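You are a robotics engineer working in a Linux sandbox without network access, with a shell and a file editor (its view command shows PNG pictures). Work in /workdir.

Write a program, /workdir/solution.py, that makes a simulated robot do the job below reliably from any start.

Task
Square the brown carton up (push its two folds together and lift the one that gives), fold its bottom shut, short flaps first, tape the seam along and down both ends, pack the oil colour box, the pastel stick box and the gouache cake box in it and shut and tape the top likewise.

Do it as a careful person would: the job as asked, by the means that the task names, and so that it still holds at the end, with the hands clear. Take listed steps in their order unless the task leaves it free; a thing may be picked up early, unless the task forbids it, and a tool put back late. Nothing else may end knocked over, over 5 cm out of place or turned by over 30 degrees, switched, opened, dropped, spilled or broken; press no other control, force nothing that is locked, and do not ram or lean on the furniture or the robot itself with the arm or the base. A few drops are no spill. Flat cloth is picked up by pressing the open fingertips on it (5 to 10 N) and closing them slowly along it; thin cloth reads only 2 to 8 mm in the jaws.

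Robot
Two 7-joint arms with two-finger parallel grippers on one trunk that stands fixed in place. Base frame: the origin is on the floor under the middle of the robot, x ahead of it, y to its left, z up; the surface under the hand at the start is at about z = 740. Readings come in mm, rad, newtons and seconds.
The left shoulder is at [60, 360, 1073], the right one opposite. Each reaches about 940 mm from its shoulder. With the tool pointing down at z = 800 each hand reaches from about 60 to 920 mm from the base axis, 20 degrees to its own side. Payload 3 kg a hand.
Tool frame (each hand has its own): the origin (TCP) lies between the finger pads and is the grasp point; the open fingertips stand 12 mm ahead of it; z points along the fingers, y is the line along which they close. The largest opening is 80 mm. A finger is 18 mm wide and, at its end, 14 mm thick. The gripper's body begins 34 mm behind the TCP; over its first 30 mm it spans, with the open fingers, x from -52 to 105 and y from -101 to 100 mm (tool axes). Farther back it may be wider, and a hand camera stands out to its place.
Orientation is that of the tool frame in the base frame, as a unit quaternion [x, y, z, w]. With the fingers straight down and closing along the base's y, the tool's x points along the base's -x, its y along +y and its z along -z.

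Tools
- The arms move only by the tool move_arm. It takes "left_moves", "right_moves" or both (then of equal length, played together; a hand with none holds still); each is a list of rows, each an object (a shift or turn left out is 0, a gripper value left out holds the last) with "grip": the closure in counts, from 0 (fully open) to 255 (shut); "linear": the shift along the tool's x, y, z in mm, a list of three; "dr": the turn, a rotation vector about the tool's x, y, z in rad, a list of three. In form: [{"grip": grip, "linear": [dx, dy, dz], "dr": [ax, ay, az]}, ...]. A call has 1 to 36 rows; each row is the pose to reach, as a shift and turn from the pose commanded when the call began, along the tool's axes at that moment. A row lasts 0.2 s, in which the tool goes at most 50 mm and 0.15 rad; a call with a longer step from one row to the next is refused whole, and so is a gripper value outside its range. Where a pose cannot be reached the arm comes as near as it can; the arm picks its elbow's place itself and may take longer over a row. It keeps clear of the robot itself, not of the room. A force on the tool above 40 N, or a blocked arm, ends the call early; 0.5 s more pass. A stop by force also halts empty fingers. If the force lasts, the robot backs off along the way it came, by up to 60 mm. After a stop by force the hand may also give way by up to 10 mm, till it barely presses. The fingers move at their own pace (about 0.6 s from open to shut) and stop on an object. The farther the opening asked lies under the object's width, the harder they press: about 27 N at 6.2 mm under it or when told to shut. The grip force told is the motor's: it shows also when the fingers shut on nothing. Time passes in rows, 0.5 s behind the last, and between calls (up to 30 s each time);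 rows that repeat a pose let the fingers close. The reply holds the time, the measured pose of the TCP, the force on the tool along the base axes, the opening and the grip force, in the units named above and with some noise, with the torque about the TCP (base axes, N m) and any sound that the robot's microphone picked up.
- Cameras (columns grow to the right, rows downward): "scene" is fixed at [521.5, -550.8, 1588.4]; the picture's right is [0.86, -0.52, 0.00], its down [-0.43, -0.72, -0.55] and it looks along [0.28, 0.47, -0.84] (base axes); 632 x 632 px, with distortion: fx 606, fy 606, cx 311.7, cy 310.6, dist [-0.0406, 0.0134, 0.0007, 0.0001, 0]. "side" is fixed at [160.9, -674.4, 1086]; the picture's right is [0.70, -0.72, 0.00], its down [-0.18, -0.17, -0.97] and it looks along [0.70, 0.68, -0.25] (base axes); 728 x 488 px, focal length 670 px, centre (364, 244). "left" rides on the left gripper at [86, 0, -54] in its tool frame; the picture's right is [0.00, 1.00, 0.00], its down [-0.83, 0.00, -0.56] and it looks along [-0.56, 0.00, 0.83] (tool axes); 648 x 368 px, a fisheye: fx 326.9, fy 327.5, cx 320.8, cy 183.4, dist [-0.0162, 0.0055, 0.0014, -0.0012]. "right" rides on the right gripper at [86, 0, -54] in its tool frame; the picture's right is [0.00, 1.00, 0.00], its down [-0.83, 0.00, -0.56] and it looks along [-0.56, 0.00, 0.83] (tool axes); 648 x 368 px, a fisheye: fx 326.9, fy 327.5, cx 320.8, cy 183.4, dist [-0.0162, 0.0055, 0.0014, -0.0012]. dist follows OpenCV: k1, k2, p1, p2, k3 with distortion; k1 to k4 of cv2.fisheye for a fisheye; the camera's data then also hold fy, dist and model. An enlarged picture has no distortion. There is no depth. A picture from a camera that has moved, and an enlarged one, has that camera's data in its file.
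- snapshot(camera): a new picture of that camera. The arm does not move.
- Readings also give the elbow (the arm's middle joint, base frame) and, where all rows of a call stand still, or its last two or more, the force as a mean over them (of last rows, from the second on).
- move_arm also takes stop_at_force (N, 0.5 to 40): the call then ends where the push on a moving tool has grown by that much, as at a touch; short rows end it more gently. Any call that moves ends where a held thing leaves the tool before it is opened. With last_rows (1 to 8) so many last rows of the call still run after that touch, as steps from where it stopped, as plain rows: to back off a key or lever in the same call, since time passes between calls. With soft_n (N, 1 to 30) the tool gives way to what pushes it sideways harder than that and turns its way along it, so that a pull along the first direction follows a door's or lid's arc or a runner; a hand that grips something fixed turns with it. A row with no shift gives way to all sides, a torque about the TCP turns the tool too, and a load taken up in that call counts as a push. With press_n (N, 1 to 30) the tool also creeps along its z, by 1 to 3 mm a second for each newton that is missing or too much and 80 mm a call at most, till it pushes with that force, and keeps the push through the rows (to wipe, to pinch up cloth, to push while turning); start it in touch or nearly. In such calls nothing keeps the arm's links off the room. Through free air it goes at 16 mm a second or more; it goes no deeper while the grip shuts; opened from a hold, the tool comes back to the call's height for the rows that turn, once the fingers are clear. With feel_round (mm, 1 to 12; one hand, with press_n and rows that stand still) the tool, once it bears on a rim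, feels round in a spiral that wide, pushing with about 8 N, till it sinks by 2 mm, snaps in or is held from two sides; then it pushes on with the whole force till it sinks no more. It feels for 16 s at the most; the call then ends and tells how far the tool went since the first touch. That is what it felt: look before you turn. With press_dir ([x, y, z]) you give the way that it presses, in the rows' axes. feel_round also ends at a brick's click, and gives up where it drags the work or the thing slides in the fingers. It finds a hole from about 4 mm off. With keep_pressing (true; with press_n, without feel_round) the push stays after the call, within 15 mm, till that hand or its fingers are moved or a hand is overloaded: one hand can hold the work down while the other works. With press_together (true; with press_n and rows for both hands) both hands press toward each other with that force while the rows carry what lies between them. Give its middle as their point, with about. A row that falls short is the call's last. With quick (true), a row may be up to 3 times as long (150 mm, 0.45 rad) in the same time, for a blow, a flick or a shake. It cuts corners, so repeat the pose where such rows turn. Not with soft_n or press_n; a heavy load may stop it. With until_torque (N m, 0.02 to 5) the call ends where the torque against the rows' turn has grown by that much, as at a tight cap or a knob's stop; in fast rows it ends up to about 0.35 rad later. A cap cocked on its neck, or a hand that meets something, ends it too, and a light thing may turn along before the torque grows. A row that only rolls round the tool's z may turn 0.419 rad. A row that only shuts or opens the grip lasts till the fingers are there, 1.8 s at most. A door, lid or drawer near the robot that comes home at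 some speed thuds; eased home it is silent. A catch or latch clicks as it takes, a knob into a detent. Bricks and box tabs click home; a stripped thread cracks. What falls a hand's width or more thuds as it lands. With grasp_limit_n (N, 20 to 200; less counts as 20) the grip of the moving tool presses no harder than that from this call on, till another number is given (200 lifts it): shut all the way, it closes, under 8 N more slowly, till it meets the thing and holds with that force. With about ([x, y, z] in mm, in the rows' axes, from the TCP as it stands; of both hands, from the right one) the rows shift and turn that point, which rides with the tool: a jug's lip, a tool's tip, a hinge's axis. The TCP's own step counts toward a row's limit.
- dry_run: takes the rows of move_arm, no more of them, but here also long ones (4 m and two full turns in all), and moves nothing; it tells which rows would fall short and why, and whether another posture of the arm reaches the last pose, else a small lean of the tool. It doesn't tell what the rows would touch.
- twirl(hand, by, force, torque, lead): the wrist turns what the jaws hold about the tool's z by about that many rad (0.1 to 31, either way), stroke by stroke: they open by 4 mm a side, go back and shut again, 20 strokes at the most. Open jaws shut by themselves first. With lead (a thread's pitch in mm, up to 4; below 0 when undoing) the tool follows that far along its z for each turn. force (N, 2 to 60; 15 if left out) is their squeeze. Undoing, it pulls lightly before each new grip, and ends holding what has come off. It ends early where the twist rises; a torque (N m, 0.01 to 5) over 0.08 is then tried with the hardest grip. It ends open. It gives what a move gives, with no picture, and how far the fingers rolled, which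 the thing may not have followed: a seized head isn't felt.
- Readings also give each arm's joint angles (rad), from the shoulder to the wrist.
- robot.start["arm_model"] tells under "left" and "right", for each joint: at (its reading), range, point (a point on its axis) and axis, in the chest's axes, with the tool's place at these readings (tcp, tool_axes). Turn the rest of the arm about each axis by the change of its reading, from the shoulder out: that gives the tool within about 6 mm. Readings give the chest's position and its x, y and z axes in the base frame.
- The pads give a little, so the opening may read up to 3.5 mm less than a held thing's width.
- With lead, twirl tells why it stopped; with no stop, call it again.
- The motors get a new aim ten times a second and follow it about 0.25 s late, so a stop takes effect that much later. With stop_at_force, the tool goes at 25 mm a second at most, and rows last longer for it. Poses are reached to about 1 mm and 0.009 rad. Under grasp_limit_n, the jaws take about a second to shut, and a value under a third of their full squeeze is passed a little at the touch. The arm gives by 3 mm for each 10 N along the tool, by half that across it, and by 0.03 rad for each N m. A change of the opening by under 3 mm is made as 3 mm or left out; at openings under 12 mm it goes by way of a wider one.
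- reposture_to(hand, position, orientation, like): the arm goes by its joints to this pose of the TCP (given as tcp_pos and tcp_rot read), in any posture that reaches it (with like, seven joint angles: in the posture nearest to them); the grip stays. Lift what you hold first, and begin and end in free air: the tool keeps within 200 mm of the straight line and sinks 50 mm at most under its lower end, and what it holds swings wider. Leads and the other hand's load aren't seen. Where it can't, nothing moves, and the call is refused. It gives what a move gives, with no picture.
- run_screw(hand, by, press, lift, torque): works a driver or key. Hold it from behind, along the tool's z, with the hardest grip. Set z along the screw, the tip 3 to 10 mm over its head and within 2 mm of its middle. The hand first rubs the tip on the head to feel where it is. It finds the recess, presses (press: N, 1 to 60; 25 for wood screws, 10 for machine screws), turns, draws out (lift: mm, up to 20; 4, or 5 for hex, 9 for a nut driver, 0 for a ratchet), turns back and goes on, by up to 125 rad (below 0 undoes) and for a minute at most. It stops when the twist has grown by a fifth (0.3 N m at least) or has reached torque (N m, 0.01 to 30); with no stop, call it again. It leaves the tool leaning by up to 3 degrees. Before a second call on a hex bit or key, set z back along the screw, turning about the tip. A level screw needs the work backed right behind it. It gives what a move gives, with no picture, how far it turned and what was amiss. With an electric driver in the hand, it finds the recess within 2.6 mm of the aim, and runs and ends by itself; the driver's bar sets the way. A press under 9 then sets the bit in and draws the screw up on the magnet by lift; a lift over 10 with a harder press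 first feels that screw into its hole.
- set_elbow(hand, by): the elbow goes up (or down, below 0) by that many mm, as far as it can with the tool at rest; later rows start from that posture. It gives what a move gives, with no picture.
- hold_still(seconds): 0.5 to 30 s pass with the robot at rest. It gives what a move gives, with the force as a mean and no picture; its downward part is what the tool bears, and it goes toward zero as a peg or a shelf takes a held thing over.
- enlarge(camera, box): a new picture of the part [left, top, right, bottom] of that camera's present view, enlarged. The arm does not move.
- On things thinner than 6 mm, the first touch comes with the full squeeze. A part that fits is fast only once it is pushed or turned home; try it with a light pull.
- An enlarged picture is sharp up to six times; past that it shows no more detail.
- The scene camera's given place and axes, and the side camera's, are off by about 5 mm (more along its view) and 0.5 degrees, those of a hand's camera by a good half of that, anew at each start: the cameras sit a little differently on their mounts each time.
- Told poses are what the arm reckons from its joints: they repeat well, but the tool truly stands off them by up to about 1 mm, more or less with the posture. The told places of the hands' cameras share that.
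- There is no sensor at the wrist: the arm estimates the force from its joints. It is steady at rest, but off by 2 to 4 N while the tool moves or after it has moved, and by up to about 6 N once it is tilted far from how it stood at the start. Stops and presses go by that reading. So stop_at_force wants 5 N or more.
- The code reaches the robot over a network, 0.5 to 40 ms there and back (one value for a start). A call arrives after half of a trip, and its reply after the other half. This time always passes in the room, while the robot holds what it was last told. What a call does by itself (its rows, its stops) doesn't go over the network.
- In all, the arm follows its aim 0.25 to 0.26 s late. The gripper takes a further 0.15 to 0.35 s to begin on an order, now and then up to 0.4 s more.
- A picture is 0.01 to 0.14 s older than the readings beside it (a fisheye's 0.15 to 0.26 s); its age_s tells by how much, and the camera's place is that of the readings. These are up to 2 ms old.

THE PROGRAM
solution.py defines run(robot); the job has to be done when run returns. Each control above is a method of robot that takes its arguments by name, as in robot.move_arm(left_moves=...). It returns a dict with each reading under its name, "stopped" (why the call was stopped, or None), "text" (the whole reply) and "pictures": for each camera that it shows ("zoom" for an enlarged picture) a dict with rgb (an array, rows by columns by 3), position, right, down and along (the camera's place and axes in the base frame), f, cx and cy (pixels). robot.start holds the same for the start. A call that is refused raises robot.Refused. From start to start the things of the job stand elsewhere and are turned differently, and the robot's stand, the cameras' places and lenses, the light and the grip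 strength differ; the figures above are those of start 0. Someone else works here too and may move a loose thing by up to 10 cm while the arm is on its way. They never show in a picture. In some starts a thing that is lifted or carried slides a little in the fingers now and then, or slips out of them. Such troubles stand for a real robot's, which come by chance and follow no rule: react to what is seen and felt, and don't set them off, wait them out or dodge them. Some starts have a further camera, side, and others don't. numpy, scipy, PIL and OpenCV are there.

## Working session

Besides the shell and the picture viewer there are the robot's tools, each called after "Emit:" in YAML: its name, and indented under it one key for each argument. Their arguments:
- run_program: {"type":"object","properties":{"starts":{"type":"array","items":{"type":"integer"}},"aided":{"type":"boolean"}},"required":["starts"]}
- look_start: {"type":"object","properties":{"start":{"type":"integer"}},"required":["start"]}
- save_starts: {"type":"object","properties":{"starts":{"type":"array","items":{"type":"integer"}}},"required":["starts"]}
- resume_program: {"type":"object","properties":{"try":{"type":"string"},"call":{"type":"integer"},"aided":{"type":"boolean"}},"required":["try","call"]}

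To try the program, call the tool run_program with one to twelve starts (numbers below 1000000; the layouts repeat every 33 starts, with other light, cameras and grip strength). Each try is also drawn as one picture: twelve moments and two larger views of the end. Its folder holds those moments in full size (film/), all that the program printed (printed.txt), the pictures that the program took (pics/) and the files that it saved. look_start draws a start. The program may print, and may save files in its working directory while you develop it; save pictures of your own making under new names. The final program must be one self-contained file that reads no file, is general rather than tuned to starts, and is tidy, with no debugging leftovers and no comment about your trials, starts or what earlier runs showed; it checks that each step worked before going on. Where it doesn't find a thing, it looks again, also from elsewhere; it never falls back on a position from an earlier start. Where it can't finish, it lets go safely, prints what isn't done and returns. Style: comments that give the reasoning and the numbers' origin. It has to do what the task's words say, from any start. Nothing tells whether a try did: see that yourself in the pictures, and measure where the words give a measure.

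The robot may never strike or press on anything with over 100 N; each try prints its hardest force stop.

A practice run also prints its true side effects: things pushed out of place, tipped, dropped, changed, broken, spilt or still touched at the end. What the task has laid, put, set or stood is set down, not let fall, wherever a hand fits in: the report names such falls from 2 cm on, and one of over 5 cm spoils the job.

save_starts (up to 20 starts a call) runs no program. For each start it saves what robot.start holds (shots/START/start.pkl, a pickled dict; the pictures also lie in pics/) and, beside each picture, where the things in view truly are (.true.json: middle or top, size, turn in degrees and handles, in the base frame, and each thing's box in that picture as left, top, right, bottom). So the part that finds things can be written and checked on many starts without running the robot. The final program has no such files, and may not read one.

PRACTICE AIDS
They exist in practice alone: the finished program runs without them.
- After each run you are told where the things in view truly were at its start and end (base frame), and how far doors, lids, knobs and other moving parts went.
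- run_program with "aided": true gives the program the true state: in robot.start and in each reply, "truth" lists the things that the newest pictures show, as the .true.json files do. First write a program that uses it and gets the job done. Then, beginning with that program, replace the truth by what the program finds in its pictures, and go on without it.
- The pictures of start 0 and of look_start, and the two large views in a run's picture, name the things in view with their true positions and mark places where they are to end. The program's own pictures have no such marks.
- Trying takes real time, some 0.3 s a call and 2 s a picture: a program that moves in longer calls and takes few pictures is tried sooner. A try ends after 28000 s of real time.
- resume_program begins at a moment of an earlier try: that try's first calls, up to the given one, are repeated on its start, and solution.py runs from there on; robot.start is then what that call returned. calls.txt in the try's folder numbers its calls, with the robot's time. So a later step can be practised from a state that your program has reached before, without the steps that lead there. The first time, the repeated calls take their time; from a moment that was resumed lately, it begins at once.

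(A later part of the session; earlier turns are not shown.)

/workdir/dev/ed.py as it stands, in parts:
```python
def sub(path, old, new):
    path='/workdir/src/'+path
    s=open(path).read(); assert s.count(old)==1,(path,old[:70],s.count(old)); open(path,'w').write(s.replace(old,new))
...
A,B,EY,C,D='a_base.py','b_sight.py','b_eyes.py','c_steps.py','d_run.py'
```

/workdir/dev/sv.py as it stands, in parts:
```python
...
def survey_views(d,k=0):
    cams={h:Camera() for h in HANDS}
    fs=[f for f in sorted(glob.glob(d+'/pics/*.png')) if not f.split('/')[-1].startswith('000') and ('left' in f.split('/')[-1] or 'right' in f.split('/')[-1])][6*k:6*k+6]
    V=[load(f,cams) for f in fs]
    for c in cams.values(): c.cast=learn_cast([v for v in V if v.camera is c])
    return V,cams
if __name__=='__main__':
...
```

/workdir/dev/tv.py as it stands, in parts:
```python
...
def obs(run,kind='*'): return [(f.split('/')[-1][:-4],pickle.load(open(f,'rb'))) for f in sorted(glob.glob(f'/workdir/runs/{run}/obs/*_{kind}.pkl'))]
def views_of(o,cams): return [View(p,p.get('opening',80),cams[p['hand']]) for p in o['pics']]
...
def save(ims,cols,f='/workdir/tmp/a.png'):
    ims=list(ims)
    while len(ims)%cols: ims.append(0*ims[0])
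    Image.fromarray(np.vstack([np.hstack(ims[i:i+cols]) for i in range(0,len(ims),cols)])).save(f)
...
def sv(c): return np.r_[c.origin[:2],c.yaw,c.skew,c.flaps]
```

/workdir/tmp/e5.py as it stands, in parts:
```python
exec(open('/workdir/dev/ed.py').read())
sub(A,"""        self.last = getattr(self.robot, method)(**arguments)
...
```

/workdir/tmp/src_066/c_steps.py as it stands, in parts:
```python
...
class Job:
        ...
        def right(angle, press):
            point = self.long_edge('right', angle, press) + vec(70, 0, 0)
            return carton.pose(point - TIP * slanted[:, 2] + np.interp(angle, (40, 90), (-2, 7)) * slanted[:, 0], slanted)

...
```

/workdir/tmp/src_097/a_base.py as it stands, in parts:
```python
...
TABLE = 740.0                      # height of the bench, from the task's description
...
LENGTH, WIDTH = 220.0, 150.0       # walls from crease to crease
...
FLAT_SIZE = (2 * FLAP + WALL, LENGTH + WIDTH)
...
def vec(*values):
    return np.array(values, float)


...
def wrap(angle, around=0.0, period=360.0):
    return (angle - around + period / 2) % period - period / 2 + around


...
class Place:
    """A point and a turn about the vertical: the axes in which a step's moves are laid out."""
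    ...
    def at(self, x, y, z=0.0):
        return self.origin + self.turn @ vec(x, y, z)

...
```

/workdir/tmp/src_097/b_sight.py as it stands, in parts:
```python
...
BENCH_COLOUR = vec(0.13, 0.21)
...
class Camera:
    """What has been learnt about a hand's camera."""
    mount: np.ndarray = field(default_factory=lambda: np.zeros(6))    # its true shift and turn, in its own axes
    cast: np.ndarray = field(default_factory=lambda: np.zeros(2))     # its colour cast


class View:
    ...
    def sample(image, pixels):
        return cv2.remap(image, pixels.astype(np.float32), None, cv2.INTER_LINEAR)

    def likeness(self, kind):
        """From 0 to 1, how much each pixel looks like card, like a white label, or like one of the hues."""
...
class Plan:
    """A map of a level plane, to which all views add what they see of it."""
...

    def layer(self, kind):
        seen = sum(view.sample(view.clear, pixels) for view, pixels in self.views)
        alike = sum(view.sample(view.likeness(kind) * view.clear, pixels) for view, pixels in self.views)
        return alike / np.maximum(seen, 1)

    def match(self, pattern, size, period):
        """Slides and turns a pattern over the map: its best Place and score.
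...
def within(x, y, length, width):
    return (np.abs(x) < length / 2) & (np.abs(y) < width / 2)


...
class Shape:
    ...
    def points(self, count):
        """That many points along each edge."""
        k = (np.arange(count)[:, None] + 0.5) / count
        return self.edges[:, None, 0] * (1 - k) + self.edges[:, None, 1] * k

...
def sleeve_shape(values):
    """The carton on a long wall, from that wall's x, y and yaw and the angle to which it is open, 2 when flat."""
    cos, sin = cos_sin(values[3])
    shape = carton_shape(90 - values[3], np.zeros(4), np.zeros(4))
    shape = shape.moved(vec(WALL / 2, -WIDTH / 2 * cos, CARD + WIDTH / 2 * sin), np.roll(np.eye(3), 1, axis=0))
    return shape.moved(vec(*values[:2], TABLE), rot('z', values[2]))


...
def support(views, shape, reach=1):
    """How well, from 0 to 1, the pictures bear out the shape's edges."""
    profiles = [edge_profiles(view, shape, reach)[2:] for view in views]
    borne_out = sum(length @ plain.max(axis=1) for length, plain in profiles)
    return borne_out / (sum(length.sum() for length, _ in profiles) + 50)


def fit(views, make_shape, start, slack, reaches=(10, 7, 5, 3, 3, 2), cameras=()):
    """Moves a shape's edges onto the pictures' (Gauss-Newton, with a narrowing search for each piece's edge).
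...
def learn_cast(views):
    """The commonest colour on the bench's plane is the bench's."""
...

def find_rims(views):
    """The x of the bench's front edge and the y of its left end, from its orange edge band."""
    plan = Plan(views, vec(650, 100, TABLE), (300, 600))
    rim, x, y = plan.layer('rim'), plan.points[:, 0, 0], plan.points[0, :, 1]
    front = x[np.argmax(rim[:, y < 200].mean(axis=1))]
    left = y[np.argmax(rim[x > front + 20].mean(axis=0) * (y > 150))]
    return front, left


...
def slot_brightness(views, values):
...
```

View /workdir/tmp/a.png

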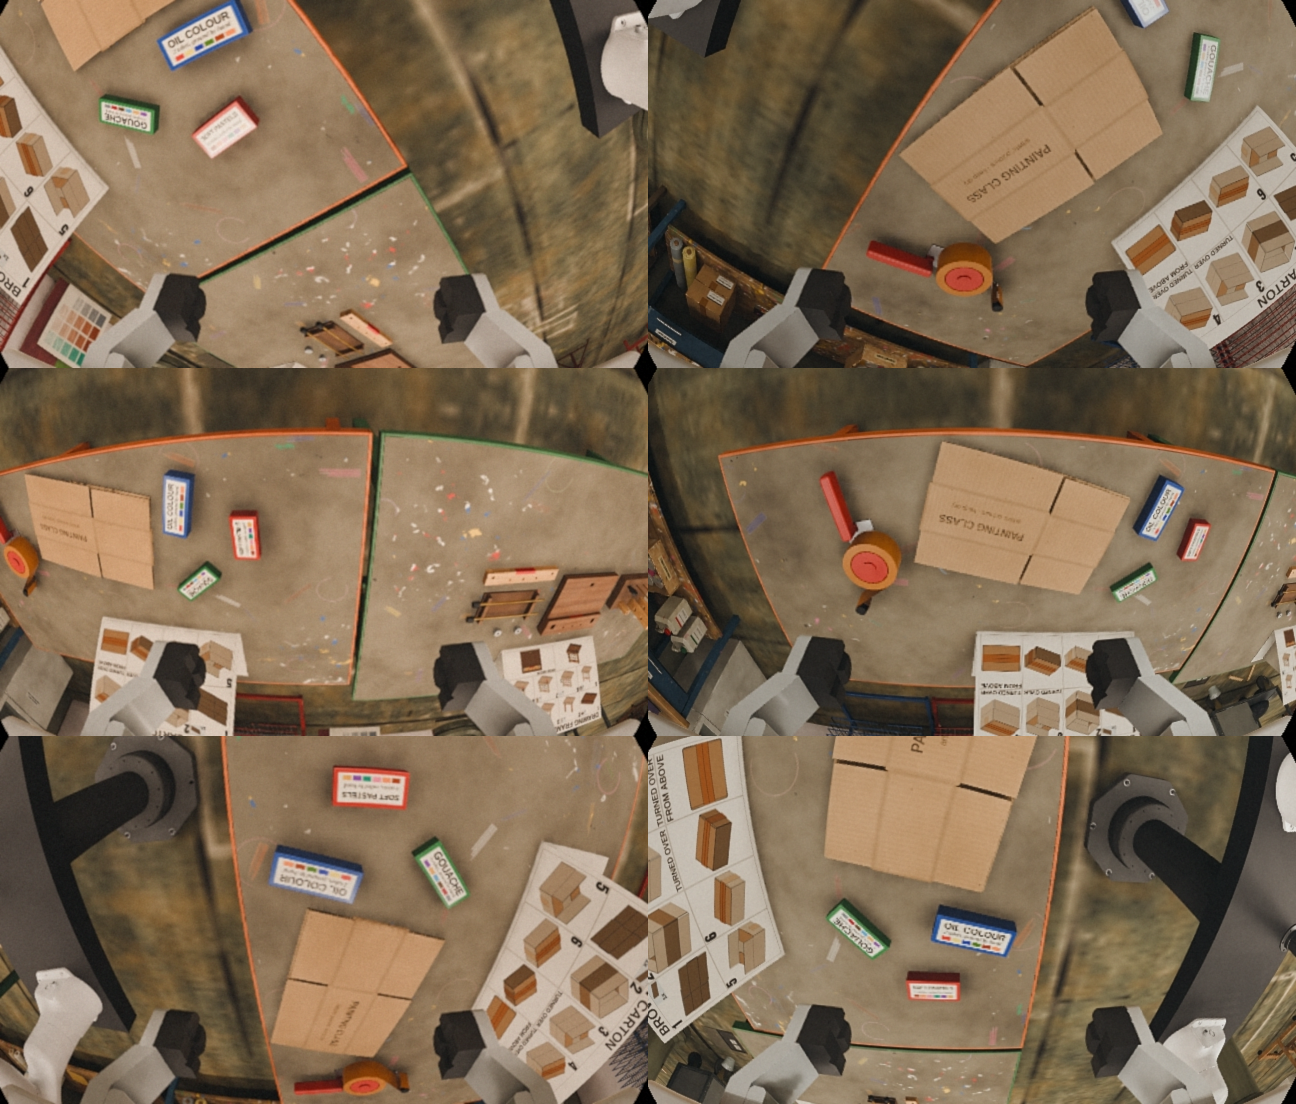

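```bash
cd /workdir; cat > dev/cc2.py <<'E'
import re,os
from concurrent.futures import ProcessPoolExecutor
src=open('/workdir/dev/sv.py').read().split("if __name__")[0]; exec(src)
def one(d):
    V,cams=survey_views(d)
    if len(V)<6: return None
    def pattern(x, y):
        inside = within(x, y, *FLAT_SIZE)
        return [('card', 1, inside), ('card', -0.5, within(x, y, FLAT_SIZE[0] + 40, FLAT_SIZE[1] + 40) & ~inside)]
    place, score = Plan(V, vec(720, -120, TABLE + 9), (380, 540)).match(pattern, 250, 180)
    plan=Plan(V, vec(720, -50, TABLE), (170, 600))
    seen=sum(v.sample(v.clear,p) for v,p in plan.views)
    warm=sum(v.sample((v.colour-v.camera.cast-BENCH_COLOUR).sum(2).astype(np.float32)*v.clear,p) for v,p in plan.views)/np.maximum(seen,1)
    light=sum(v.sample(v.light*v.clear,p) for v,p in plan.views)/np.maximum(seen,1)
    L=(plan.points-place.origin)@place.turn
    ins=within(L[...,0],L[...,1],200,330); out=~within(L[...,0],L[...,1],270,400)&(plan.points[...,0]>570)&(plan.points[...,1]<200)&(plan.points[...,1]>-450)
    fits=[fit(V, sleeve_shape, vec(*way.at(0, WIDTH / 2)[:2], wrap(way.yaw), 2), vec(8, 8, 4, 0.05)) for way in [Place(place.origin, place.yaw + t) for t in (0, 180)]]
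    best=min(fits,key=lambda v:slot_brightness(V,v))
    return d.split('/')[-1],float(score),np.median(warm[ins]),np.percentile(warm,88),*np.percentile(warm[out],(25,50,75)),np.median(light[ins])-np.median(light[out]),np.median(light[ins]),support(V,sleeve_shape(best)),support(V,sleeve_shape(best+(25,25,10,0)))
if __name__=='__main__':
    ds=[d for r in sys.argv[1:] for d in sorted(glob.glob(f'/workdir/runs/{r}_start*'))]
    with ProcessPoolExecutor(2) as ex: R=[r for r in ex.map(one,ds) if r]
    print('run score card p88 bench25/50/75 dlight light support wrong')
    for r in sorted(R,key=lambda r:r[2]): print(r[0],*('%.2f'%x for x in r[1:]))
E
python3 dev/cc2.py 075 076 083 088 089 090 097 2>&1 | awk 'NR<=14 || NR%8==0'; grep -n "likeness\|'card'\|\.cast" src/*.py | grep -v z_dev
```

```text
run score card p88 bench25/50/75 dlight light support wrong
097_start525 0.33 0.14 0.16 -0.03 -0.00 0.02 0.18 4.97 0.65 0.12
088_start443 0.71 0.20 0.21 -0.02 0.00 0.02 0.15 5.04 0.59 0.18
075_start214 0.64 0.20 0.21 -0.02 0.01 0.04 0.15 5.00 0.62 0.10
089_start509 0.72 0.20 0.21 -0.03 0.00 0.02 0.19 4.97 0.64 0.19
090_start513 0.65 0.20 0.23 -0.03 0.00 0.03 0.16 4.95 0.58 0.14
097_start526 0.69 0.20 0.22 -0.01 0.00 0.02 0.19 4.99 0.59 0.19
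076_start261 0.69 0.20 0.22 -0.02 0.00 0.02 0.20 5.01 0.65 0.10
088_start429 0.74 0.22 0.29 -0.01 0.02 0.06 0.13 5.04 0.60 0.13
097_start532 0.78 0.22 0.23 -0.02 0.01 0.03 0.16 5.11 0.63 0.17
090_start514 0.69 0.22 0.30 -0.02 0.02 0.04 0.17 4.92 0.65 0.10
075_start204 0.57 0.23 0.24 -0.03 -0.00 0.01 0.18 5.05 0.66 0.14
089_start511 0.88 0.24 0.25 -0.01 0.00 0.01 0.25 4.98 0.66 0.12
089_start505 0.82 0.24 0.26 -0.01 0.01 0.03 0.17 5.07 0.63 0.09
090_start516 0.86 0.25 0.27 -0.01 0.01 0.03 0.21 4.93 0.63 0.16
089_start501 0.83 0.28 0.30 -0.02 -0.00 0.01 0.20 4.92 0.68 0.17
090_start519 0.88 0.30 0.31 -0.02 0.00 0.01 0.22 4.81 0.65 0.12
090_start515 0.89 0.32 0.32 -0.01 0.00 0.01 0.21 4.83 0.64 0.11
089_start508 0.87 0.34 0.36 -0.01 0.01 0.02 0.20 4.89 0.64 0.11
089_start500 0.88 0.36 0.38 -0.01 0.00 0.02 0.17 4.79 0.66 0.16
090_start520 0.91 0.37 0.39 -0.00 0.02 0.04 0.14 4.78 0.64 0.15
076_start263 0.86 0.38 0.39 -0.01 0.01 0.02 0.18 4.73 0.66 0.09
089_start502 0.88 0.40 0.41 -0.01 0.00 0.01 0.17 4.67 0.64 0.14
src/b_eyes.py:34:                camera.cast = learn_cast([view for view in views if view.camera is camera])
src/b_sight.py:48:    def likeness(self, kind):
src/b_sight.py:50:        colour = self.colour - self.camera.cast
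src/b_sight.py:52:        if kind == 'card':            # the two add up to 0.34 on the bench, to 0.67 on card and to more in its shade
src/b_sight.py:74:        alike = sum(view.sample(view.likeness(kind) * view.clear, pixels) for view, pixels in self.views)
src/b_sight.py:291:    maps = [cv2.resize((view.likeness('card') - 0.5) * view.clear, None, fx=0.5, fy=0.5, interpolation=cv2.INTER_AREA)
src/b_sight.py:382:    maps = [(np.dstack([np.full_like(view.clear, even), view.likeness('red'), view.likeness('orange')]) - even)
src/b_sight.py:421:        return [('card', 1, inside), ('card', -0.5, within(x, y, FLAT_SIZE[0] + 40, FLAT_SIZE[1] + 40) & ~inside)]
```

```bash
cd /workdir && grep -n "find_flat\|learn_cast\|Camera(" src/*.py dev/mock.py; sed -n 42,175p src/b_eyes.py; sed -n 494,520p src/b_sight.py
```

```text
src/b_eyes.py:11:        self.cameras = {hand: Camera() for hand in HANDS}
src/b_eyes.py:34:                camera.cast = learn_cast([view for view in views if view.camera is camera])
src/b_eyes.py:35:            flat, gun = find_flat(views), find_gun(views, *self.BENCH)
src/b_eyes.py:84:        return self.middle_of(self.search('flat carton', 'right', lambda views, _: find_flat(views)))
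src/b_sight.py:317:def learn_cast(views):
src/b_sight.py:417:def find_flat(views):
src/z_dev.py:54:    job.__dict__.update(unplain(st['job'])); job.__dict__.pop('open_bench', 0); job.arms.aim = st['aim']; job.arms.holding = st['holding']; job.eyes.cameras.update({h: Camera(**d) for h, d in st['eyes'].items()})
    def search(self, what, hand, find):
        """Looks from where the hand is, then from 120 higher, then all over the bench."""
        found = find(self.shoot(hand), False)
        if found is None:
            self.arms.shift(hand, vec(-40, 0, 120), opening=80)
            found = find(self.shoot(hand), False)
        for hands, shift in (([hand], 0), (HANDS, 40)):
            if found is None:
                found = find(self.overview(hands, shift), True)
        if found is None:
            raise Trouble(f'the {what} is not to be seen')
        return found

    def box(self, name, guess, hand='left'):
        return self.search(name, hand, lambda views, anywhere: find_box(
            views, name, *(self.BENCH if anywhere else (guess.origin, (220, 220)))))

    def gun(self, guess):
        """The gun where it lies on its plate under the right hand; None if it does not."""
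        return find_gun(self.shoot('right'), guess.origin, (320, 320))

    def fallen_gun(self, guess):
        """The Place of the gun's roll and the gun's turn within that, from two views above where it seems to be."""
        for shift in (0, 40, -40, 0, 40):
            views, way = [], (guess.origin - SHOULDER['right']) * vec(1, 1, 0)
            ray = Place(SHOULDER['right'], bearing(way))
            out = np.clip(np.linalg.norm(way) - 130 + shift, 400, 740)
            for side in (-1, 1):
                self.arms.travel('right', ray.at(out, 80 * side + shift, 20), ray.yaw - 25 * side, opening=80)
                views += self.shoot('right')
            roll, rest, score = find_fallen_gun(views, spot_gun(views, guess.origin, (330, 330)))
            if score > 0.38 and roll.is_near(guess, 110, 360):
                return roll, rest
            guess = roll if score > 0.38 else spot_gun(self.overview(shift=shift), *self.BENCH)[0]
        raise Trouble('the tape gun is not to be seen')

    @staticmethod
    def middle_of(flat):
        return Place(as_place(flat, TABLE).at(0, -WIDTH / 2), flat[2])

    def flat(self, guess):
        self.arms.travel('right', guess.origin + vec(-130, 0, 340), 0, opening=80)
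        return self.middle_of(self.search('flat carton', 'right', lambda views, _: find_flat(views)))

    def hover(self, place, height, hands=HANDS, shift=0.0):
        """From the two sides, and with the cameras outward, each hand sees the whole carton and not the other hand."""
        self.arms.travel_together({hand: (place.at(shift - 50, OUTWARD[hand] * 140) * vec(1, 1, 0) + height * UP,
                                          place.yaw - 90 * OUTWARD[hand], 0) for hand in hands}, opening=80)
        return self.shoot(*hands)

    def lying(self, guess):
        """The sleeve's lower wall, and the angle to which it is open."""
        for higher, shift in self.VANTAGES:
            views = self.hover(Place(guess.at(0, 30), guess.yaw), 1120 + higher, HANDS, shift)
            values = find_sleeve(views, np.r_[as_values(guess), 70])
            if support(views, sleeve_shape(values)) > self.SUPPORTED:
                return as_place(values, TABLE), values[3]
        raise Trouble('the carton does not lie as it should')

    def standing(self, guess, hands=HANDS):
        for higher, shift in self.VANTAGES:
            views = self.hover(guess, guess.origin[2] + 255 + higher, hands, shift)
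            carton, score = find_standing(views, guess)
            if score > self.SUPPORTED and np.linalg.norm(carton.origin - guess.origin) < 60:
                return carton
            if score > self.SUPPORTED:
                guess = carton
        raise Trouble('the carton does not stand as it should')

    def taped(self, carton):
        """Whether tape lies 45 down the near end, all along the seam, and 45 down the far end."""
        seam = [(x, CARD / 2) for x in range(-100, 101, 20)]
        along, tails = np.zeros(len(seam), bool), []
        for end, x, z, yaw, lean in ((-1, -140, 110, 0, 0), (1, 115, 65, 180, 8)):       # the far end is just in reach
            self.arms.travel('right', carton.at(x, 0, z), carton.yaw + yaw, lean, opening=80)
            view, = self.shoot('right')
            along |= shows_tape(view, carton, seam)
            tails.append(shows_tape(view, carton, [(end * (END + CARD / 2), -z) for z in (15, 30, 45)]).all())
        return tails[0], along.all(), tails[1]

    def packed(self, name, carton, floor):
        """Where the box lies in the carton, seen by the left hand as it comes up out of it; None if it is not there."""
        return find_box(self.shoot('left'), name, carton.origin, (160, 160), floor)
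    Tape adds 0.07 to log R/G where it glares and 0.25 where it does not.
    """
    across = rot('z', carton.skew)[:, 1]
    points = np.array([[carton.at(*(vec(x, 0, z) + y * across)) for y in (-12, -7, 7, 12, -52, -42, 42, 52)]
                       for x, z in stations])
    pixels = view.project(points)
    red = view.sample(view.colour, pixels)[..., 0]
    in_sight = view.sample(view.clear, pixels).min(axis=1) > 0.99
    return in_sight & (red[:, :4].mean(axis=1) - np.median(red[:, 4:], axis=1) > 0.045)


def calibrate(views, flat, gun, boxes):
    """Fits the cameras' mounts so that all views agree on the things, whose sizes are known."""
    def scene(values):
        shape = sleeve_shape(np.r_[values[:3], 2]) + gun_shape(values[3:6])
        for name, box in zip(boxes, values[6:].reshape(-1, 3)):
            shape += box_shape(box, name)
        return shape

    start = np.concatenate([flat[:3], *map(as_values, (gun, *boxes.values()))])
    cameras = list({id(view.camera): view.camera for view in views}.values())
    fit(views, scene, start, np.full(len(start), 5.0), (6, 5, 4, 3, 3, 2, 2), cameras)
```

```bash
cd /workdir && python3 - <<'E'
exec(open('/workdir/dev/ed.py').read())
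sub(B,"""    cast: np.ndarray = field(default_factory=lambda: np.zeros(2))     # its colour cast
""","""    cast: np.ndarray = field(default_factory=lambda: np.zeros(2))     # its colour cast
    contrast: float = 0.22            # by how much, at least, the two colours add up to more on card than on the bench
""")
sub(B,"""        if kind == 'card':            # the two add up to 0.34 on the bench, to 0.67 on card and to more in its shade
            score = np.minimum((red + yellow - 0.42) / 0.14, np.minimum(red - 0.1, yellow - 0.6 * red) / 0.08)
""","""        if kind == 'card':            # the bench's own mottling takes up a third of the contrast
            warmth = (red + yellow - BENCH_COLOUR.sum()) / self.camera.contrast
            score = np.minimum((warmth - 0.36) / 0.64, np.minimum(red - 0.1, yellow - 0.6 * red) / 0.08)
""")
sub(B,"""    def layer(self, kind):
        seen = sum(view.sample(view.clear, pixels) for view, pixels in self.views)
        alike = sum(view.sample(view.likeness(kind) * view.clear, pixels) for view, pixels in self.views)
        return alike / np.maximum(seen, 1)
""","""    def mean(self, image_of):
        seen = sum(view.sample(view.clear, pixels) for view, pixels in self.views)
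        return sum(view.sample(image_of(view) * view.clear, pixels) for view, pixels in self.views) / np.maximum(seen, 1)

    def layer(self, kind):
        return self.mean(lambda view: view.likeness(kind))
""")
sub(B,"""def find_rims(views):""",'''def learn_contrast(views):
    """The flat carton is the warmest fifth of the bench. Bright light bleaches it; in its shade it is always warmer."""
    plan = Plan(views, vec(720, -50, TABLE), (170, 600))
    warmth = plan.mean(lambda view: (view.colour - view.camera.cast - BENCH_COLOUR).sum(axis=2))
    return np.clip(0.85 * np.percentile(warmth, 87), 0.07, 0.22)


def find_rims(views):''')
sub(EY,"""                camera.cast = learn_cast([view for view in views if view.camera is camera])
""","""                camera.cast = learn_cast([view for view in views if view.camera is camera])
            for camera in self.cameras.values():
                camera.contrast = learn_contrast(views)
""")
s=open('dev/sv.py').read().replace("    return V,cams","    for c in cams.values(): c.contrast=learn_contrast(V)\n    return V,cams"); open('dev/sv.py','w').write(s)
s=open('dev/cc2.py').read().replace("float(score),np.median(warm[ins])","float(score),np.median(warm[ins]),cams['left'].contrast").replace("score card p88","score card learnt p88"); open('dev/cc2.py','w').write(s)
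E
awk 'length>120' src/b_sight.py; python3 dev/cc2.py 075 076 083 088 089 090 097 > tmp/cc.txt 2>&1; awk 'NR<=14 || NR%12==0' tmp/cc.txt; sort -k2 -n tmp/cc.txt | head -4
```

```text
        return sum(view.sample(image_of(view) * view.clear, pixels) for view, pixels in self.views) / np.maximum(seen, 1)
run score card learnt p88 bench25/50/75 dlight light support wrong
097_start525 0.71 0.14 0.13 0.16 -0.03 -0.00 0.02 0.18 4.97 0.65 0.12
088_start443 0.85 0.20 0.18 0.21 -0.02 0.00 0.02 0.15 5.04 0.59 0.18
075_start214 0.74 0.20 0.17 0.21 -0.02 0.00 0.03 0.15 5.00 0.62 0.10
090_start513 0.74 0.20 0.19 0.23 -0.03 0.00 0.03 0.16 4.95 0.58 0.14
089_start509 0.85 0.20 0.18 0.21 -0.03 0.00 0.02 0.19 4.97 0.64 0.19
097_start526 0.81 0.20 0.18 0.22 -0.01 0.00 0.02 0.19 4.99 0.59 0.19
076_start261 0.78 0.20 0.19 0.22 -0.02 0.00 0.02 0.20 5.01 0.65 0.10
088_start429 0.74 0.22 0.22 0.29 -0.01 0.02 0.06 0.13 5.04 0.60 0.13
097_start532 0.82 0.22 0.20 0.23 -0.02 0.01 0.03 0.16 5.11 0.63 0.17
090_start514 0.69 0.22 0.22 0.30 -0.02 0.02 0.04 0.17 4.92 0.65 0.10
075_start204 0.57 0.23 0.20 0.24 -0.03 -0.00 0.01 0.18 5.05 0.66 0.14
089_start511 0.89 0.24 0.21 0.25 -0.01 0.00 0.01 0.25 4.98 0.66 0.12
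089_start505 0.82 0.24 0.22 0.26 -0.01 0.01 0.03 0.17 5.07 0.63 0.09
089_start501 0.83 0.28 0.22 0.30 -0.02 -0.00 0.01 0.20 4.92 0.68 0.17
076_start259 0.91 0.31 0.22 0.33 -0.01 0.00 0.02 0.21 4.90 0.67 0.10
089_start508 0.87 0.34 0.22 0.36 -0.01 0.01 0.02 0.20 4.89 0.64 0.11
083_start414 0.85 0.37 0.22 0.38 -0.02 0.00 0.01 0.16 4.77 0.64 0.13
076_start263 0.86 0.38 0.22 0.39 -0.01 0.01 0.02 0.18 4.73 0.66 0.09
076_start256 0.91 0.41 0.22 0.43 -0.00 0.01 0.03 0.15 4.64 0.67 0.15
run score card learnt p88 bench25/50/75 dlight light support wrong
075_start204 0.57 0.23 0.20 0.24 -0.03 -0.00 0.01 0.18 5.05 0.66 0.14
090_start514 0.69 0.22 0.22 0.30 -0.02 0.02 0.04 0.17 4.92 0.65 0.10
097_start525 0.71 0.14 0.13 0.16 -0.03 -0.00 0.02 0.18 4.97 0.65 0.12
```

```bash
cd /workdir && python3 - <<'E'
exec(open('/workdir/dev/sv.py').read().split("if __name__")[0])
ims=[]
for d in ('075_start204','097_start525'):
    V,c=survey_views('/workdir/runs/'+d)
    for v in (V[2],V[3],V[4]):
        ims+= [cv2.resize(v.picture['rgb'],None,fx=.5,fy=.5), cv2.resize(np.dstack([np.uint8(v.likeness('card')*255)]*3),None,fx=.5,fy=.5)]
save(ims,4)
E
```

```text
(no output)
```

View /workdir/tmp/a.png

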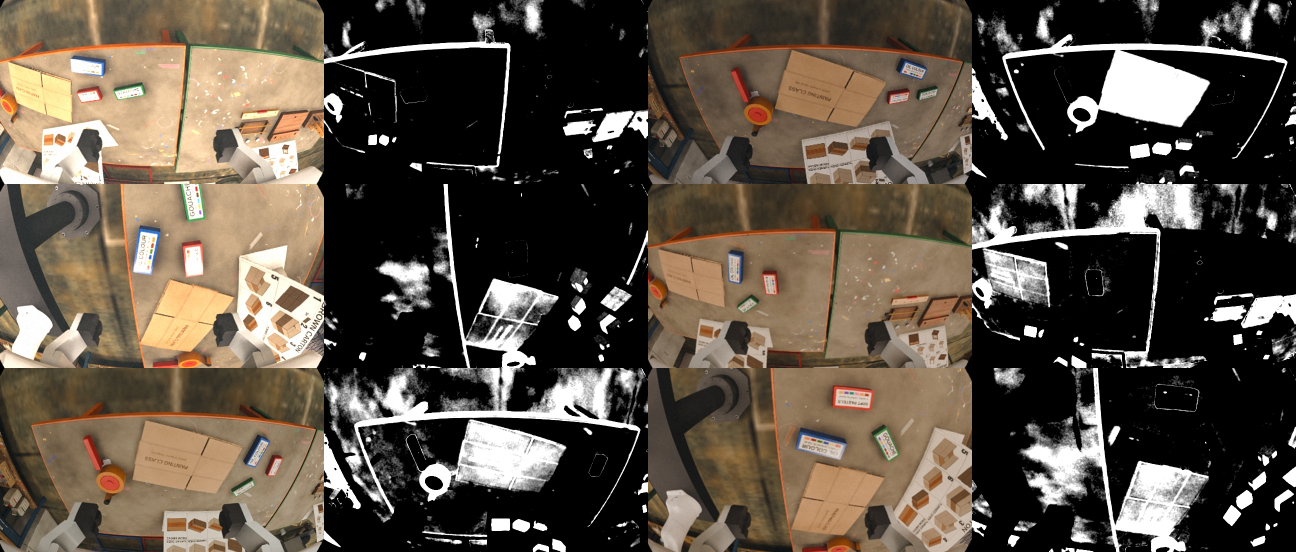

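```bash
cd /workdir && python3 - <<'E'
exec(open('/workdir/dev/ed.py').read())
sub(B,"""        if kind == 'card':            # the bench's own mottling takes up a third of the contrast
            warmth = (red + yellow - BENCH_COLOUR.sum()) / self.camera.contrast
""","""        if kind == 'card':
            # Where the red is burnt out, it is guessed: on both the bench and the card it is 0.65 of the yellow.
            red = np.where(self.picture['rgb'][..., 0] > 245, np.maximum(red, 0.65 * yellow), red)
            warmth = (red + yellow - BENCH_COLOUR.sum()) / self.camera.contrast     # the bench's mottling reaches 0.36
""")
sub(B,"""        seen = sum(view.sample(view.clear, pixels) for view, pixels in self.views)
        return sum(view.sample(image_of(view) * view.clear, pixels) for view, pixels in self.views) / np.maximum(seen, 1)
""","""        seen = sum(view.sample(view.clear, pixels) for view, pixels in self.views)
        total = sum(view.sample(image_of(view) * view.clear, pixels) for view, pixels in self.views)
        return total / np.maximum(seen, 1)
""")
E
python3 dev/cc2.py 075 076 083 088 089 090 097 > tmp/cc.txt 2>&1;  sort -k2 -n tmp/cc.txt | head -6; ls runs/088_start429/obs | tr '\n' ' '; sed -n 20,52p src/z_dev.py | cut -c1-220
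```

```text
run score card learnt p88 bench25/50/75 dlight light support wrong
090_start514 0.69 0.22 0.22 0.30 -0.02 0.02 0.04 0.17 4.92 0.65 0.10
097_start525 0.71 0.14 0.13 0.16 -0.03 -0.00 0.02 0.18 4.97 0.65 0.12
075_start214 0.74 0.20 0.17 0.21 -0.02 0.00 0.03 0.15 5.00 0.62 0.10
088_start429 0.74 0.22 0.22 0.29 -0.01 0.02 0.06 0.13 5.04 0.60 0.13
090_start513 0.74 0.20 0.19 0.23 -0.03 0.00 0.03 0.16 4.95 0.58 0.14
001_survey.pkl 002_box.pkl 003_box.pkl 004_box.pkl 005_box.pkl 006_box.pkl 007_box.pkl 008_box.pkl 009_box.pkl 010_box.pkl 011_box.pkl 012_flat.pkl 013_flat.pkl 014_lying.pkl 015_standing.pkl 016_standing.pkl 017_standing.pkl 018_standing.pkl 019_standing.pkl 020_standing.pkl 021_standing.pkl 022_standing.pkl 023_gun.pkl 024_standing.pkl 025_taped.pkl 026_standing.pkl 027_gun.pkl 028_standing.pkl 029_taped.pkl 030_standing.pkl 031_standing.pkl 032_standing.pkl 033_standing.pkl 034_gun.pkl 035_standing.pkl 036_taped.pkl 037_standing.pkl 038_standing.pkl 039_box.pkl 040_packed.pkl 041_standing.pkl 042_box.pkl 043_packed.pkl 044_standing.pkl 045_box.pkl 046_packed.pkl 047_standing.pkl 048_standing.pkl 049_standing.pkl 050_standing.pkl 051_standing.pkl 052_standing.pkl 053_standing.pkl 054_standing.pkl 055_standing.pkl 056_gun.pkl 057_standing.pkl 058_taped.pkl 059_standing.pkl 060_standing.pkl 061_standing.pkl 062_standing.pkl 063_gun.pkl 064_standing.pkl 065_taped.pkl def _call(self, method, **a):
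    _call0(self, method, **a)
    f = sys._getframe(1)
    while f.f_back and not isinstance(f.f_locals.get('self'), (Job, Eyes)): f = f.f_back
    hs = [h for h in HANDS if h + '_moves' in a or a.get('hand') == h] or HANDS
    extra = [l[:140] for l in self.last['text'].split('\n') if not l.startswith(('t:', 'left_', 'left j', 'right_', 'right j', 'chest', 'stops so'))]
    qs = lambda h: min(min(q - lo, hi - q) for q, lo, hi in zip(np.degrees(self.last[h + '_joint angles']), (-166, -101, -166, 4, -166, -35, -211), (166, 101, 166, 176, 166, 181, 121)))
    with open('log.txt', 'a') as o:
        print(f"{self.last['t']:.1f} {f.f_code.co_name}:{f.f_lineno}", *[f"{h[0].upper()}{self.pose(h)[0]}F{self.force(h)}o{self.opening(h):.1f}g{self.last[h + "_grasp_force"]:.0f}m{qs(h):.0f}" for h in hs], brief(things
Arms._call = _call
def keep(job, stage):
    st = {k: v for k, v in job.__dict__.items() if k not in ('arms', 'eyes') and not callable(v)}
    st = dict(stage=stage, t=job.arms.last['t'], job=plain(st), aim=dict(job.arms.aim), holding=dict(job.arms.holding), eyes={h: dict(c.__dict__) for h, c in job.eyes.cameras.items()},
              pos=[job.arms.pose(h)[0] for h in HANDS])
    with open('states.pkl' if 'mock' in os.getcwd() else '/workdir/tmp/states.pkl', 'ab') as o: o.write(pickle.dumps(st))
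    note(f"== {stage} at t={st['t']:.1f}")
def plain(x):
    if isinstance(x, Place): return ('@', type(x).__name__, dict(x.__dict__))
    if isinstance(x, dict): return {k: plain(v) for k, v in x.items()}
    return x
def unplain(x):
    if isinstance(x, tuple) and len(x) == 3 and isinstance(x[0], str) and x[0] == '@': return globals()[x[1]](**x[2])
    if isinstance(x, dict): return {k: unplain(v) for k, v in x.items()}
    return x
def restore(job):
    if job.arms.last['t'] < 1: return None
    best = None
    with open('/workdir/tmp/states.pkl', 'rb') as f:
        while True:
            try: st = pickle.load(f)
            except EOFError: break
            d = abs(st['t'] - job.arms.last['t']) * .3 + sum(np.linalg.norm(p - job.arms.pose(h)[0]) for p, h in zip(st['pos'], HANDS))
            if best is None or d <= best[0] + .05: best = (d, st)
```

```bash
cd /workdir && cat > dev/fs.py <<'E'
exec(open('/workdir/dev/tv.py').read())
R=[]
for d in sorted(glob.glob('/workdir/runs/0[78][3568]_start*')):
    run=d.split('/')[-1]
    for n,o in obs(run,'flat')[-2:]:
        if 'cams' not in o: continue
        cams={h:Camera(**c) if isinstance(c,dict) else c for h,c in o['cams'].items()}
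        V=views_of(o,cams)[:1]
        def pattern(x, y):
            inside = within(x, y, *FLAT_SIZE)
            return [('card', 1, inside), ('card', -0.5, within(x, y, FLAT_SIZE[0] + 40, FLAT_SIZE[1] + 40) & ~inside)]
        place, score = Plan(V, vec(720, -120, TABLE + 9), (380, 540)).match(pattern, 250, 180)
        fits=[fit(V, sleeve_shape, vec(*way.at(0, WIDTH / 2)[:2], wrap(way.yaw), 2), vec(8, 8, 4, 0.05)) for way in [Place(place.origin, place.yaw + t) for t in (0, 180)]]
        best=min(fits,key=lambda v:slot_brightness(V,v))
        R.append((run,n,len(o['pics']),score,support(V,sleeve_shape(best)),support(V,sleeve_shape(best+(0,30,0,0)))))
print(len(R))
for key in (3,4):
    for r in sorted(R,key=lambda r:r[key])[:5]: print(*r[:3],*('%.2f'%x for x in r[3:]))
print('wrong max',max(r[5] for r in R))
E
time python3 dev/fs.py
```

```text
92
088_start429 012_flat 1 0.60 0.62 0.41
088_start443 016_flat 1 0.64 0.47 0.37
076_start261 013_flat 1 0.64 0.63 0.40
088_start429 013_flat 1 0.64 0.52 0.37
075_start214 011_flat 1 0.64 0.65 0.44
088_start443 017_flat 1 0.65 0.45 0.32
088_start443 016_flat 1 0.64 0.47 0.37
088_start429 013_flat 1 0.64 0.52 0.37
076_start261 014_flat 1 0.66 0.56 0.39
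083_start255 013_flat 1 0.82 0.58 0.36
wrong max 0.4965810633443564
real	0m53.201s
user	0m52.418s
sys	0m0.759s
```

```bash
cd /workdir && grep -n "stop\|force" runs/097_start524/calls.txt | head; sed -n 1,20p runs/097_start524/printed.txt | cut -c1-200; python3 - <<'E'
import re
L=open('/workdir/runs/097_start524/calls.txt').read().split('\n')
print(' | '.join(l.replace(' s ',' ').replace('move_arm','m').replace('snapshot','S').replace('hold_still','H') for l in L[70:175]))
E
```

```text
The pastel stick box slipped from the left hand.
While squaring the carton up: stopped in row 9 (right hand): the force on the tool passed its limit at 40 N (the readings are from after the stop); the commanded pose is now the measured one
The carton is packed, shut and taped.
71 95.2 m | 72 99.3 m | 73 101.0 reposture_to | 74 102.7 m | 75 103.8 H | 76 103.8 S | 77 106.7 m | 78 107.8 m | 79 109.4 m | 80 111.7 m | 81 113.4 m | 82 114.2 m | 83 115.3 m | 84 117.0 m | 85 118.4 m | 86 120.8 m | 87 122.6 m | 88 123.6 H | 89 123.6 S | 90 126.5 m | 91 127.6 m | 92 129.1 m | 93 132.1 m | 94 133.0 m | 95 135.3 m | 96 136.4 H | 97 136.4 S | 98 139.3 m | 99 140.4 m | 100 142.0 m | 101 143.3 m | 102 144.3 m | 103 146.6 m | 104 147.7 H | 105 147.7 S | 106 150.4 m | 107 151.6 m | 108 153.1 m | 109 154.4 m | 110 155.4 m | 111 157.7 m | 112 158.7 H | 113 158.8 S | 114 162.4 m | 115 163.3 m | 116 165.2 m | 117 166.2 m | 118 168.1 m | 119 169.9 m | 120 171.8 m | 121 173.1 m | 122 174.3 m | 123 175.4 m | 124 176.3 m | 125 177.3 m | 126 178.2 m | 127 179.2 m | 128 180.3 m | 129 183.7 m | 130 186.2 m | 131 187.7 m | 132 190.1 m | 133 191.0 m | 134 193.3 m | 135 195.8 m | 136 196.8 H | 137 196.8 S | 138 196.9 S | 139 198.5 m | 140 200.8 m | 141 201.6 m | 142 204.7 m | 143 207.8 m | 144 210.8 m | 145 212.7 m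 | 146 216.1 m | 147 217.3 m | 148 223.8 m | 149 226.2 m | 150 227.3 m | 151 228.3 m | 152 231.2 m | 153 232.2 H | 154 232.3 S | 155 232.3 S | 156 235.5 m | 157 237.3 m | 158 238.2 m | 159 243.8 m | 160 245.9 m | 161 248.4 m | 162 249.4 H | 163 249.5 S | 164 249.5 S | 165 252.8 m | 166 255.3 m | 167 256.2 m | 168 259.4 m | 169 262.0 m | 170 264.5 m | 171 265.6 H | 172 265.6 S | 173 265.7 S | 174 269.1 m | 175 270.9 m
```

View /workdir/runs/097_start529/film.png

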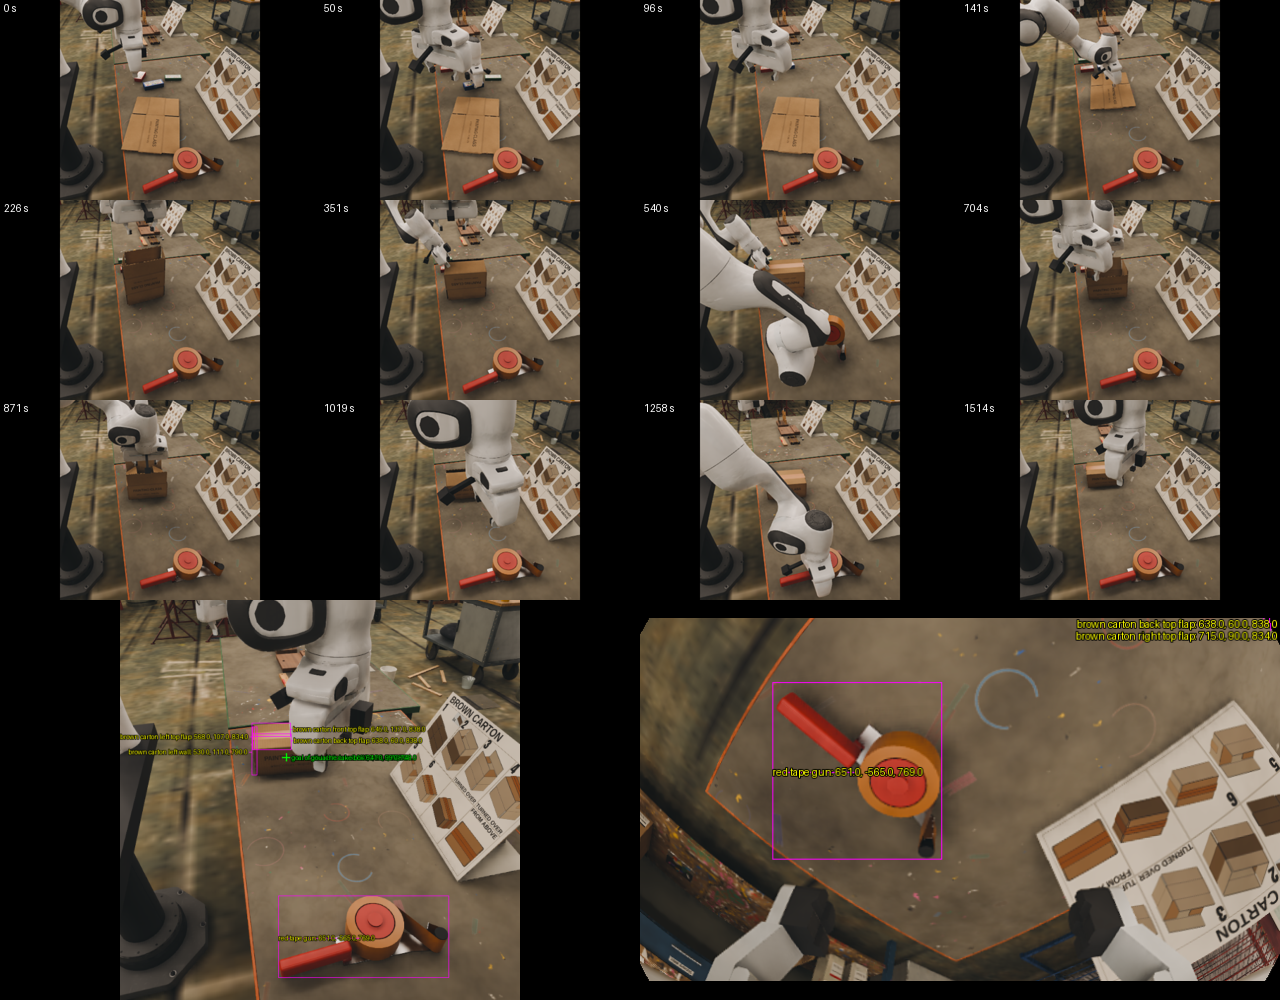

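```bash
cd /workdir && grep -n "def lay_out_flat" -A 46 src/c_steps.py; sed -n 256,300p src/a_base.py; python3 - <<'E'
from PIL import Image
import glob
d='/workdir/runs/097_start524/pics/'
fs=[f for f in sorted(glob.glob(d+'*right.png')) if 70<int(f.split('/')[-1][:3])<116]
print([f.split('/')[-1] for f in fs])
ims=[Image.open(f).resize((432,245)) for f in fs]
W=Image.new('RGB',(432*3,245*2))
for i,m in enumerate(ims[:6]): W.paste(m,(432*(i%3),245*(i//3)))
W.save('/workdir/tmp/a.png')
E
```

```text
247:    def lay_out_flat(self):
248-        """Slides and turns the flat carton into place under the right hand's fingertips."""
249-        arms, target = self.arms, self.laid
250-        for _ in range(8):
251-            self.flat = flat = self.eyes.flat(self.flat)
252-            turn = wrap(target.yaw - flat.yaw)
253-            if np.linalg.norm(flat.origin - target.origin) < 18 and abs(turn) < 4:
254-                return
255-            turn = np.clip(1.25 * turn, -120, 120)     # it lags behind the fingers' turn by about a quarter
256-            yaw = 20 - turn / 2
257-            arms.travel('right', flat.at(0, 0, 60), yaw, opening=80)
258-            arms.trim('right')
259-            press = (12.4 + TIP - 6) * UP             # 6 mm into its top layer are about 14 N
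260-            arms.go('right', (flat.origin + press + 10 * UP, None), step=12)
261-            arms.go('right', (flat.origin + press, None), step=2)
262-            # Its corners swing 222 out, so a large turn is made near the front edge, away from the instruction card.
263-            pivot = target.origin if abs(turn) < 25 else vec(self.edge + 125, target.origin[1], TABLE)
264-            arms.go('right', (pivot + press, None), (None, pointing_down(yaw + turn / 2)),
265-                    (None, pointing_down(yaw + turn)), (target.origin + press, None), step=20, turn=5)
266-            arms.shift('right', 60 * UP)
267-            self.flat = target
268-        raise Trouble('the flat carton could not be slid into place')
269-
270-    def press_flat(self, angle, goal):
271-        """A half open sleeve is too limp to be lifted by its folds: presses it flat again and slides it to the goal."""
272-        def on_top(wall, angle, above):
273-            cos, sin = cos_sin(angle)
274-            return wall.pose(vec(0, 40 - WIDTH * cos, WIDTH * sin + 2 * CARD + TIP + above), DOWN)
275-
276-        arms, sleeve = self.arms, self.sleeve
277-        arms.travel('right', on_top(sleeve, angle, 50)[0], sleeve.yaw, opening=80)
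278-        arms.trim('right')
279-        arms.go('right', *(on_top(sleeve, a, -2) for a in np.linspace(angle, 6, 8)), step=10)
280-        arms.go('right', on_top(sleeve, 2, -5), step=2)
281-        arms.go('right', on_top(goal, 2, -5), on_top(goal, 15, 0), on_top(goal, 30, 0), on_top(goal, 30, 60),
282-                step=15, turn=5)
283-        self.sleeve = goal
284-
285-    def square_up(self, angle):
286-        """Pushes the folds together, lifts the one that gives, and opens the sleeve from this angle to past square.
287-
288-        A crease springs back to about half of its largest bend, so the sleeve is opened far past 90. For that it
289-        rests on its lower middle crease as a diamond; its two lower walls rise by `left` and `right` degrees.
290-        """
291-        arms = self.arms
292-        crease = Place(self.sleeve.at(0, -LENGTH / 2, 3.5), self.sleeve.yaw)
293-        ramp = 0 if self.flat else 15       # a sleeve once bent is limp: its left fold needs a sloping finger under it
    def travel(self, hand, position, yaw, lean=0.0, **options):
        self.travel_together({hand: (position, yaw, lean)}, **options)

    def travel_together(self, goals, **options):
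        """Through free air to {hand: (position, yaw, lean)}, or to where a stretched arm ends just short of that."""
        for afresh in (False, True):
            if afresh:
                self.park(*goals)
            with suppress(OutOfReach):
                self.move({hand: self.swing(hand, *goal) for hand, goal in goals.items()}, **options)
            # With the upper arm upright, joints 1 and 3 are in line and may wind themselves up against each other.
            if all(Place(self.aim[hand][0], self.yaw(hand)).is_near(Place(position, yaw), 25, 10)
                   and abs(self.aim[hand][0][2] - position[2]) < 25
                   and (afresh or abs(self.last[hand + '_joint angles'][2]) < 1.9)
                   for hand, (position, yaw, _) in goals.items()):
                return
        raise OutOfReach('a pose was out of reach')

    def park(self, *hands):
        """Up and aside, and into the plain elbow-up posture, from which every step's poses are well in range."""
        for hand in hands:
            side = OUTWARD[hand]
            home, yaw = vec(500, side * 380, 1100), -side * 45
            p = self.aim[hand][0]
            # What is left undone here by a joint at its end, the change of posture makes up for.
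            with suppress(OutOfReach):
                self.go(hand, (vec(p[0], p[1], max(p[2], 1000)), None))
            with suppress(OutOfReach):
                self.go(hand, *self.swing(hand, home, yaw), opening=None if self.holding[hand] else 80)
            if np.linalg.norm(self.aim[hand][0] - home) > 1 or abs(self.last[hand + '_joint angles'][2]) > 0.4:
                self._call('reposture_to', hand=hand, position=home.tolist(),
                           orientation=Rotation.from_matrix(pointing_down(yaw)).as_quat().tolist(),
                           like=[0.0, -0.2, 0.0, 2.2, 0.0, 1.1, -np.pi / 4])
                self.trim(hand)
['092_right.png', '108_right.png']
```

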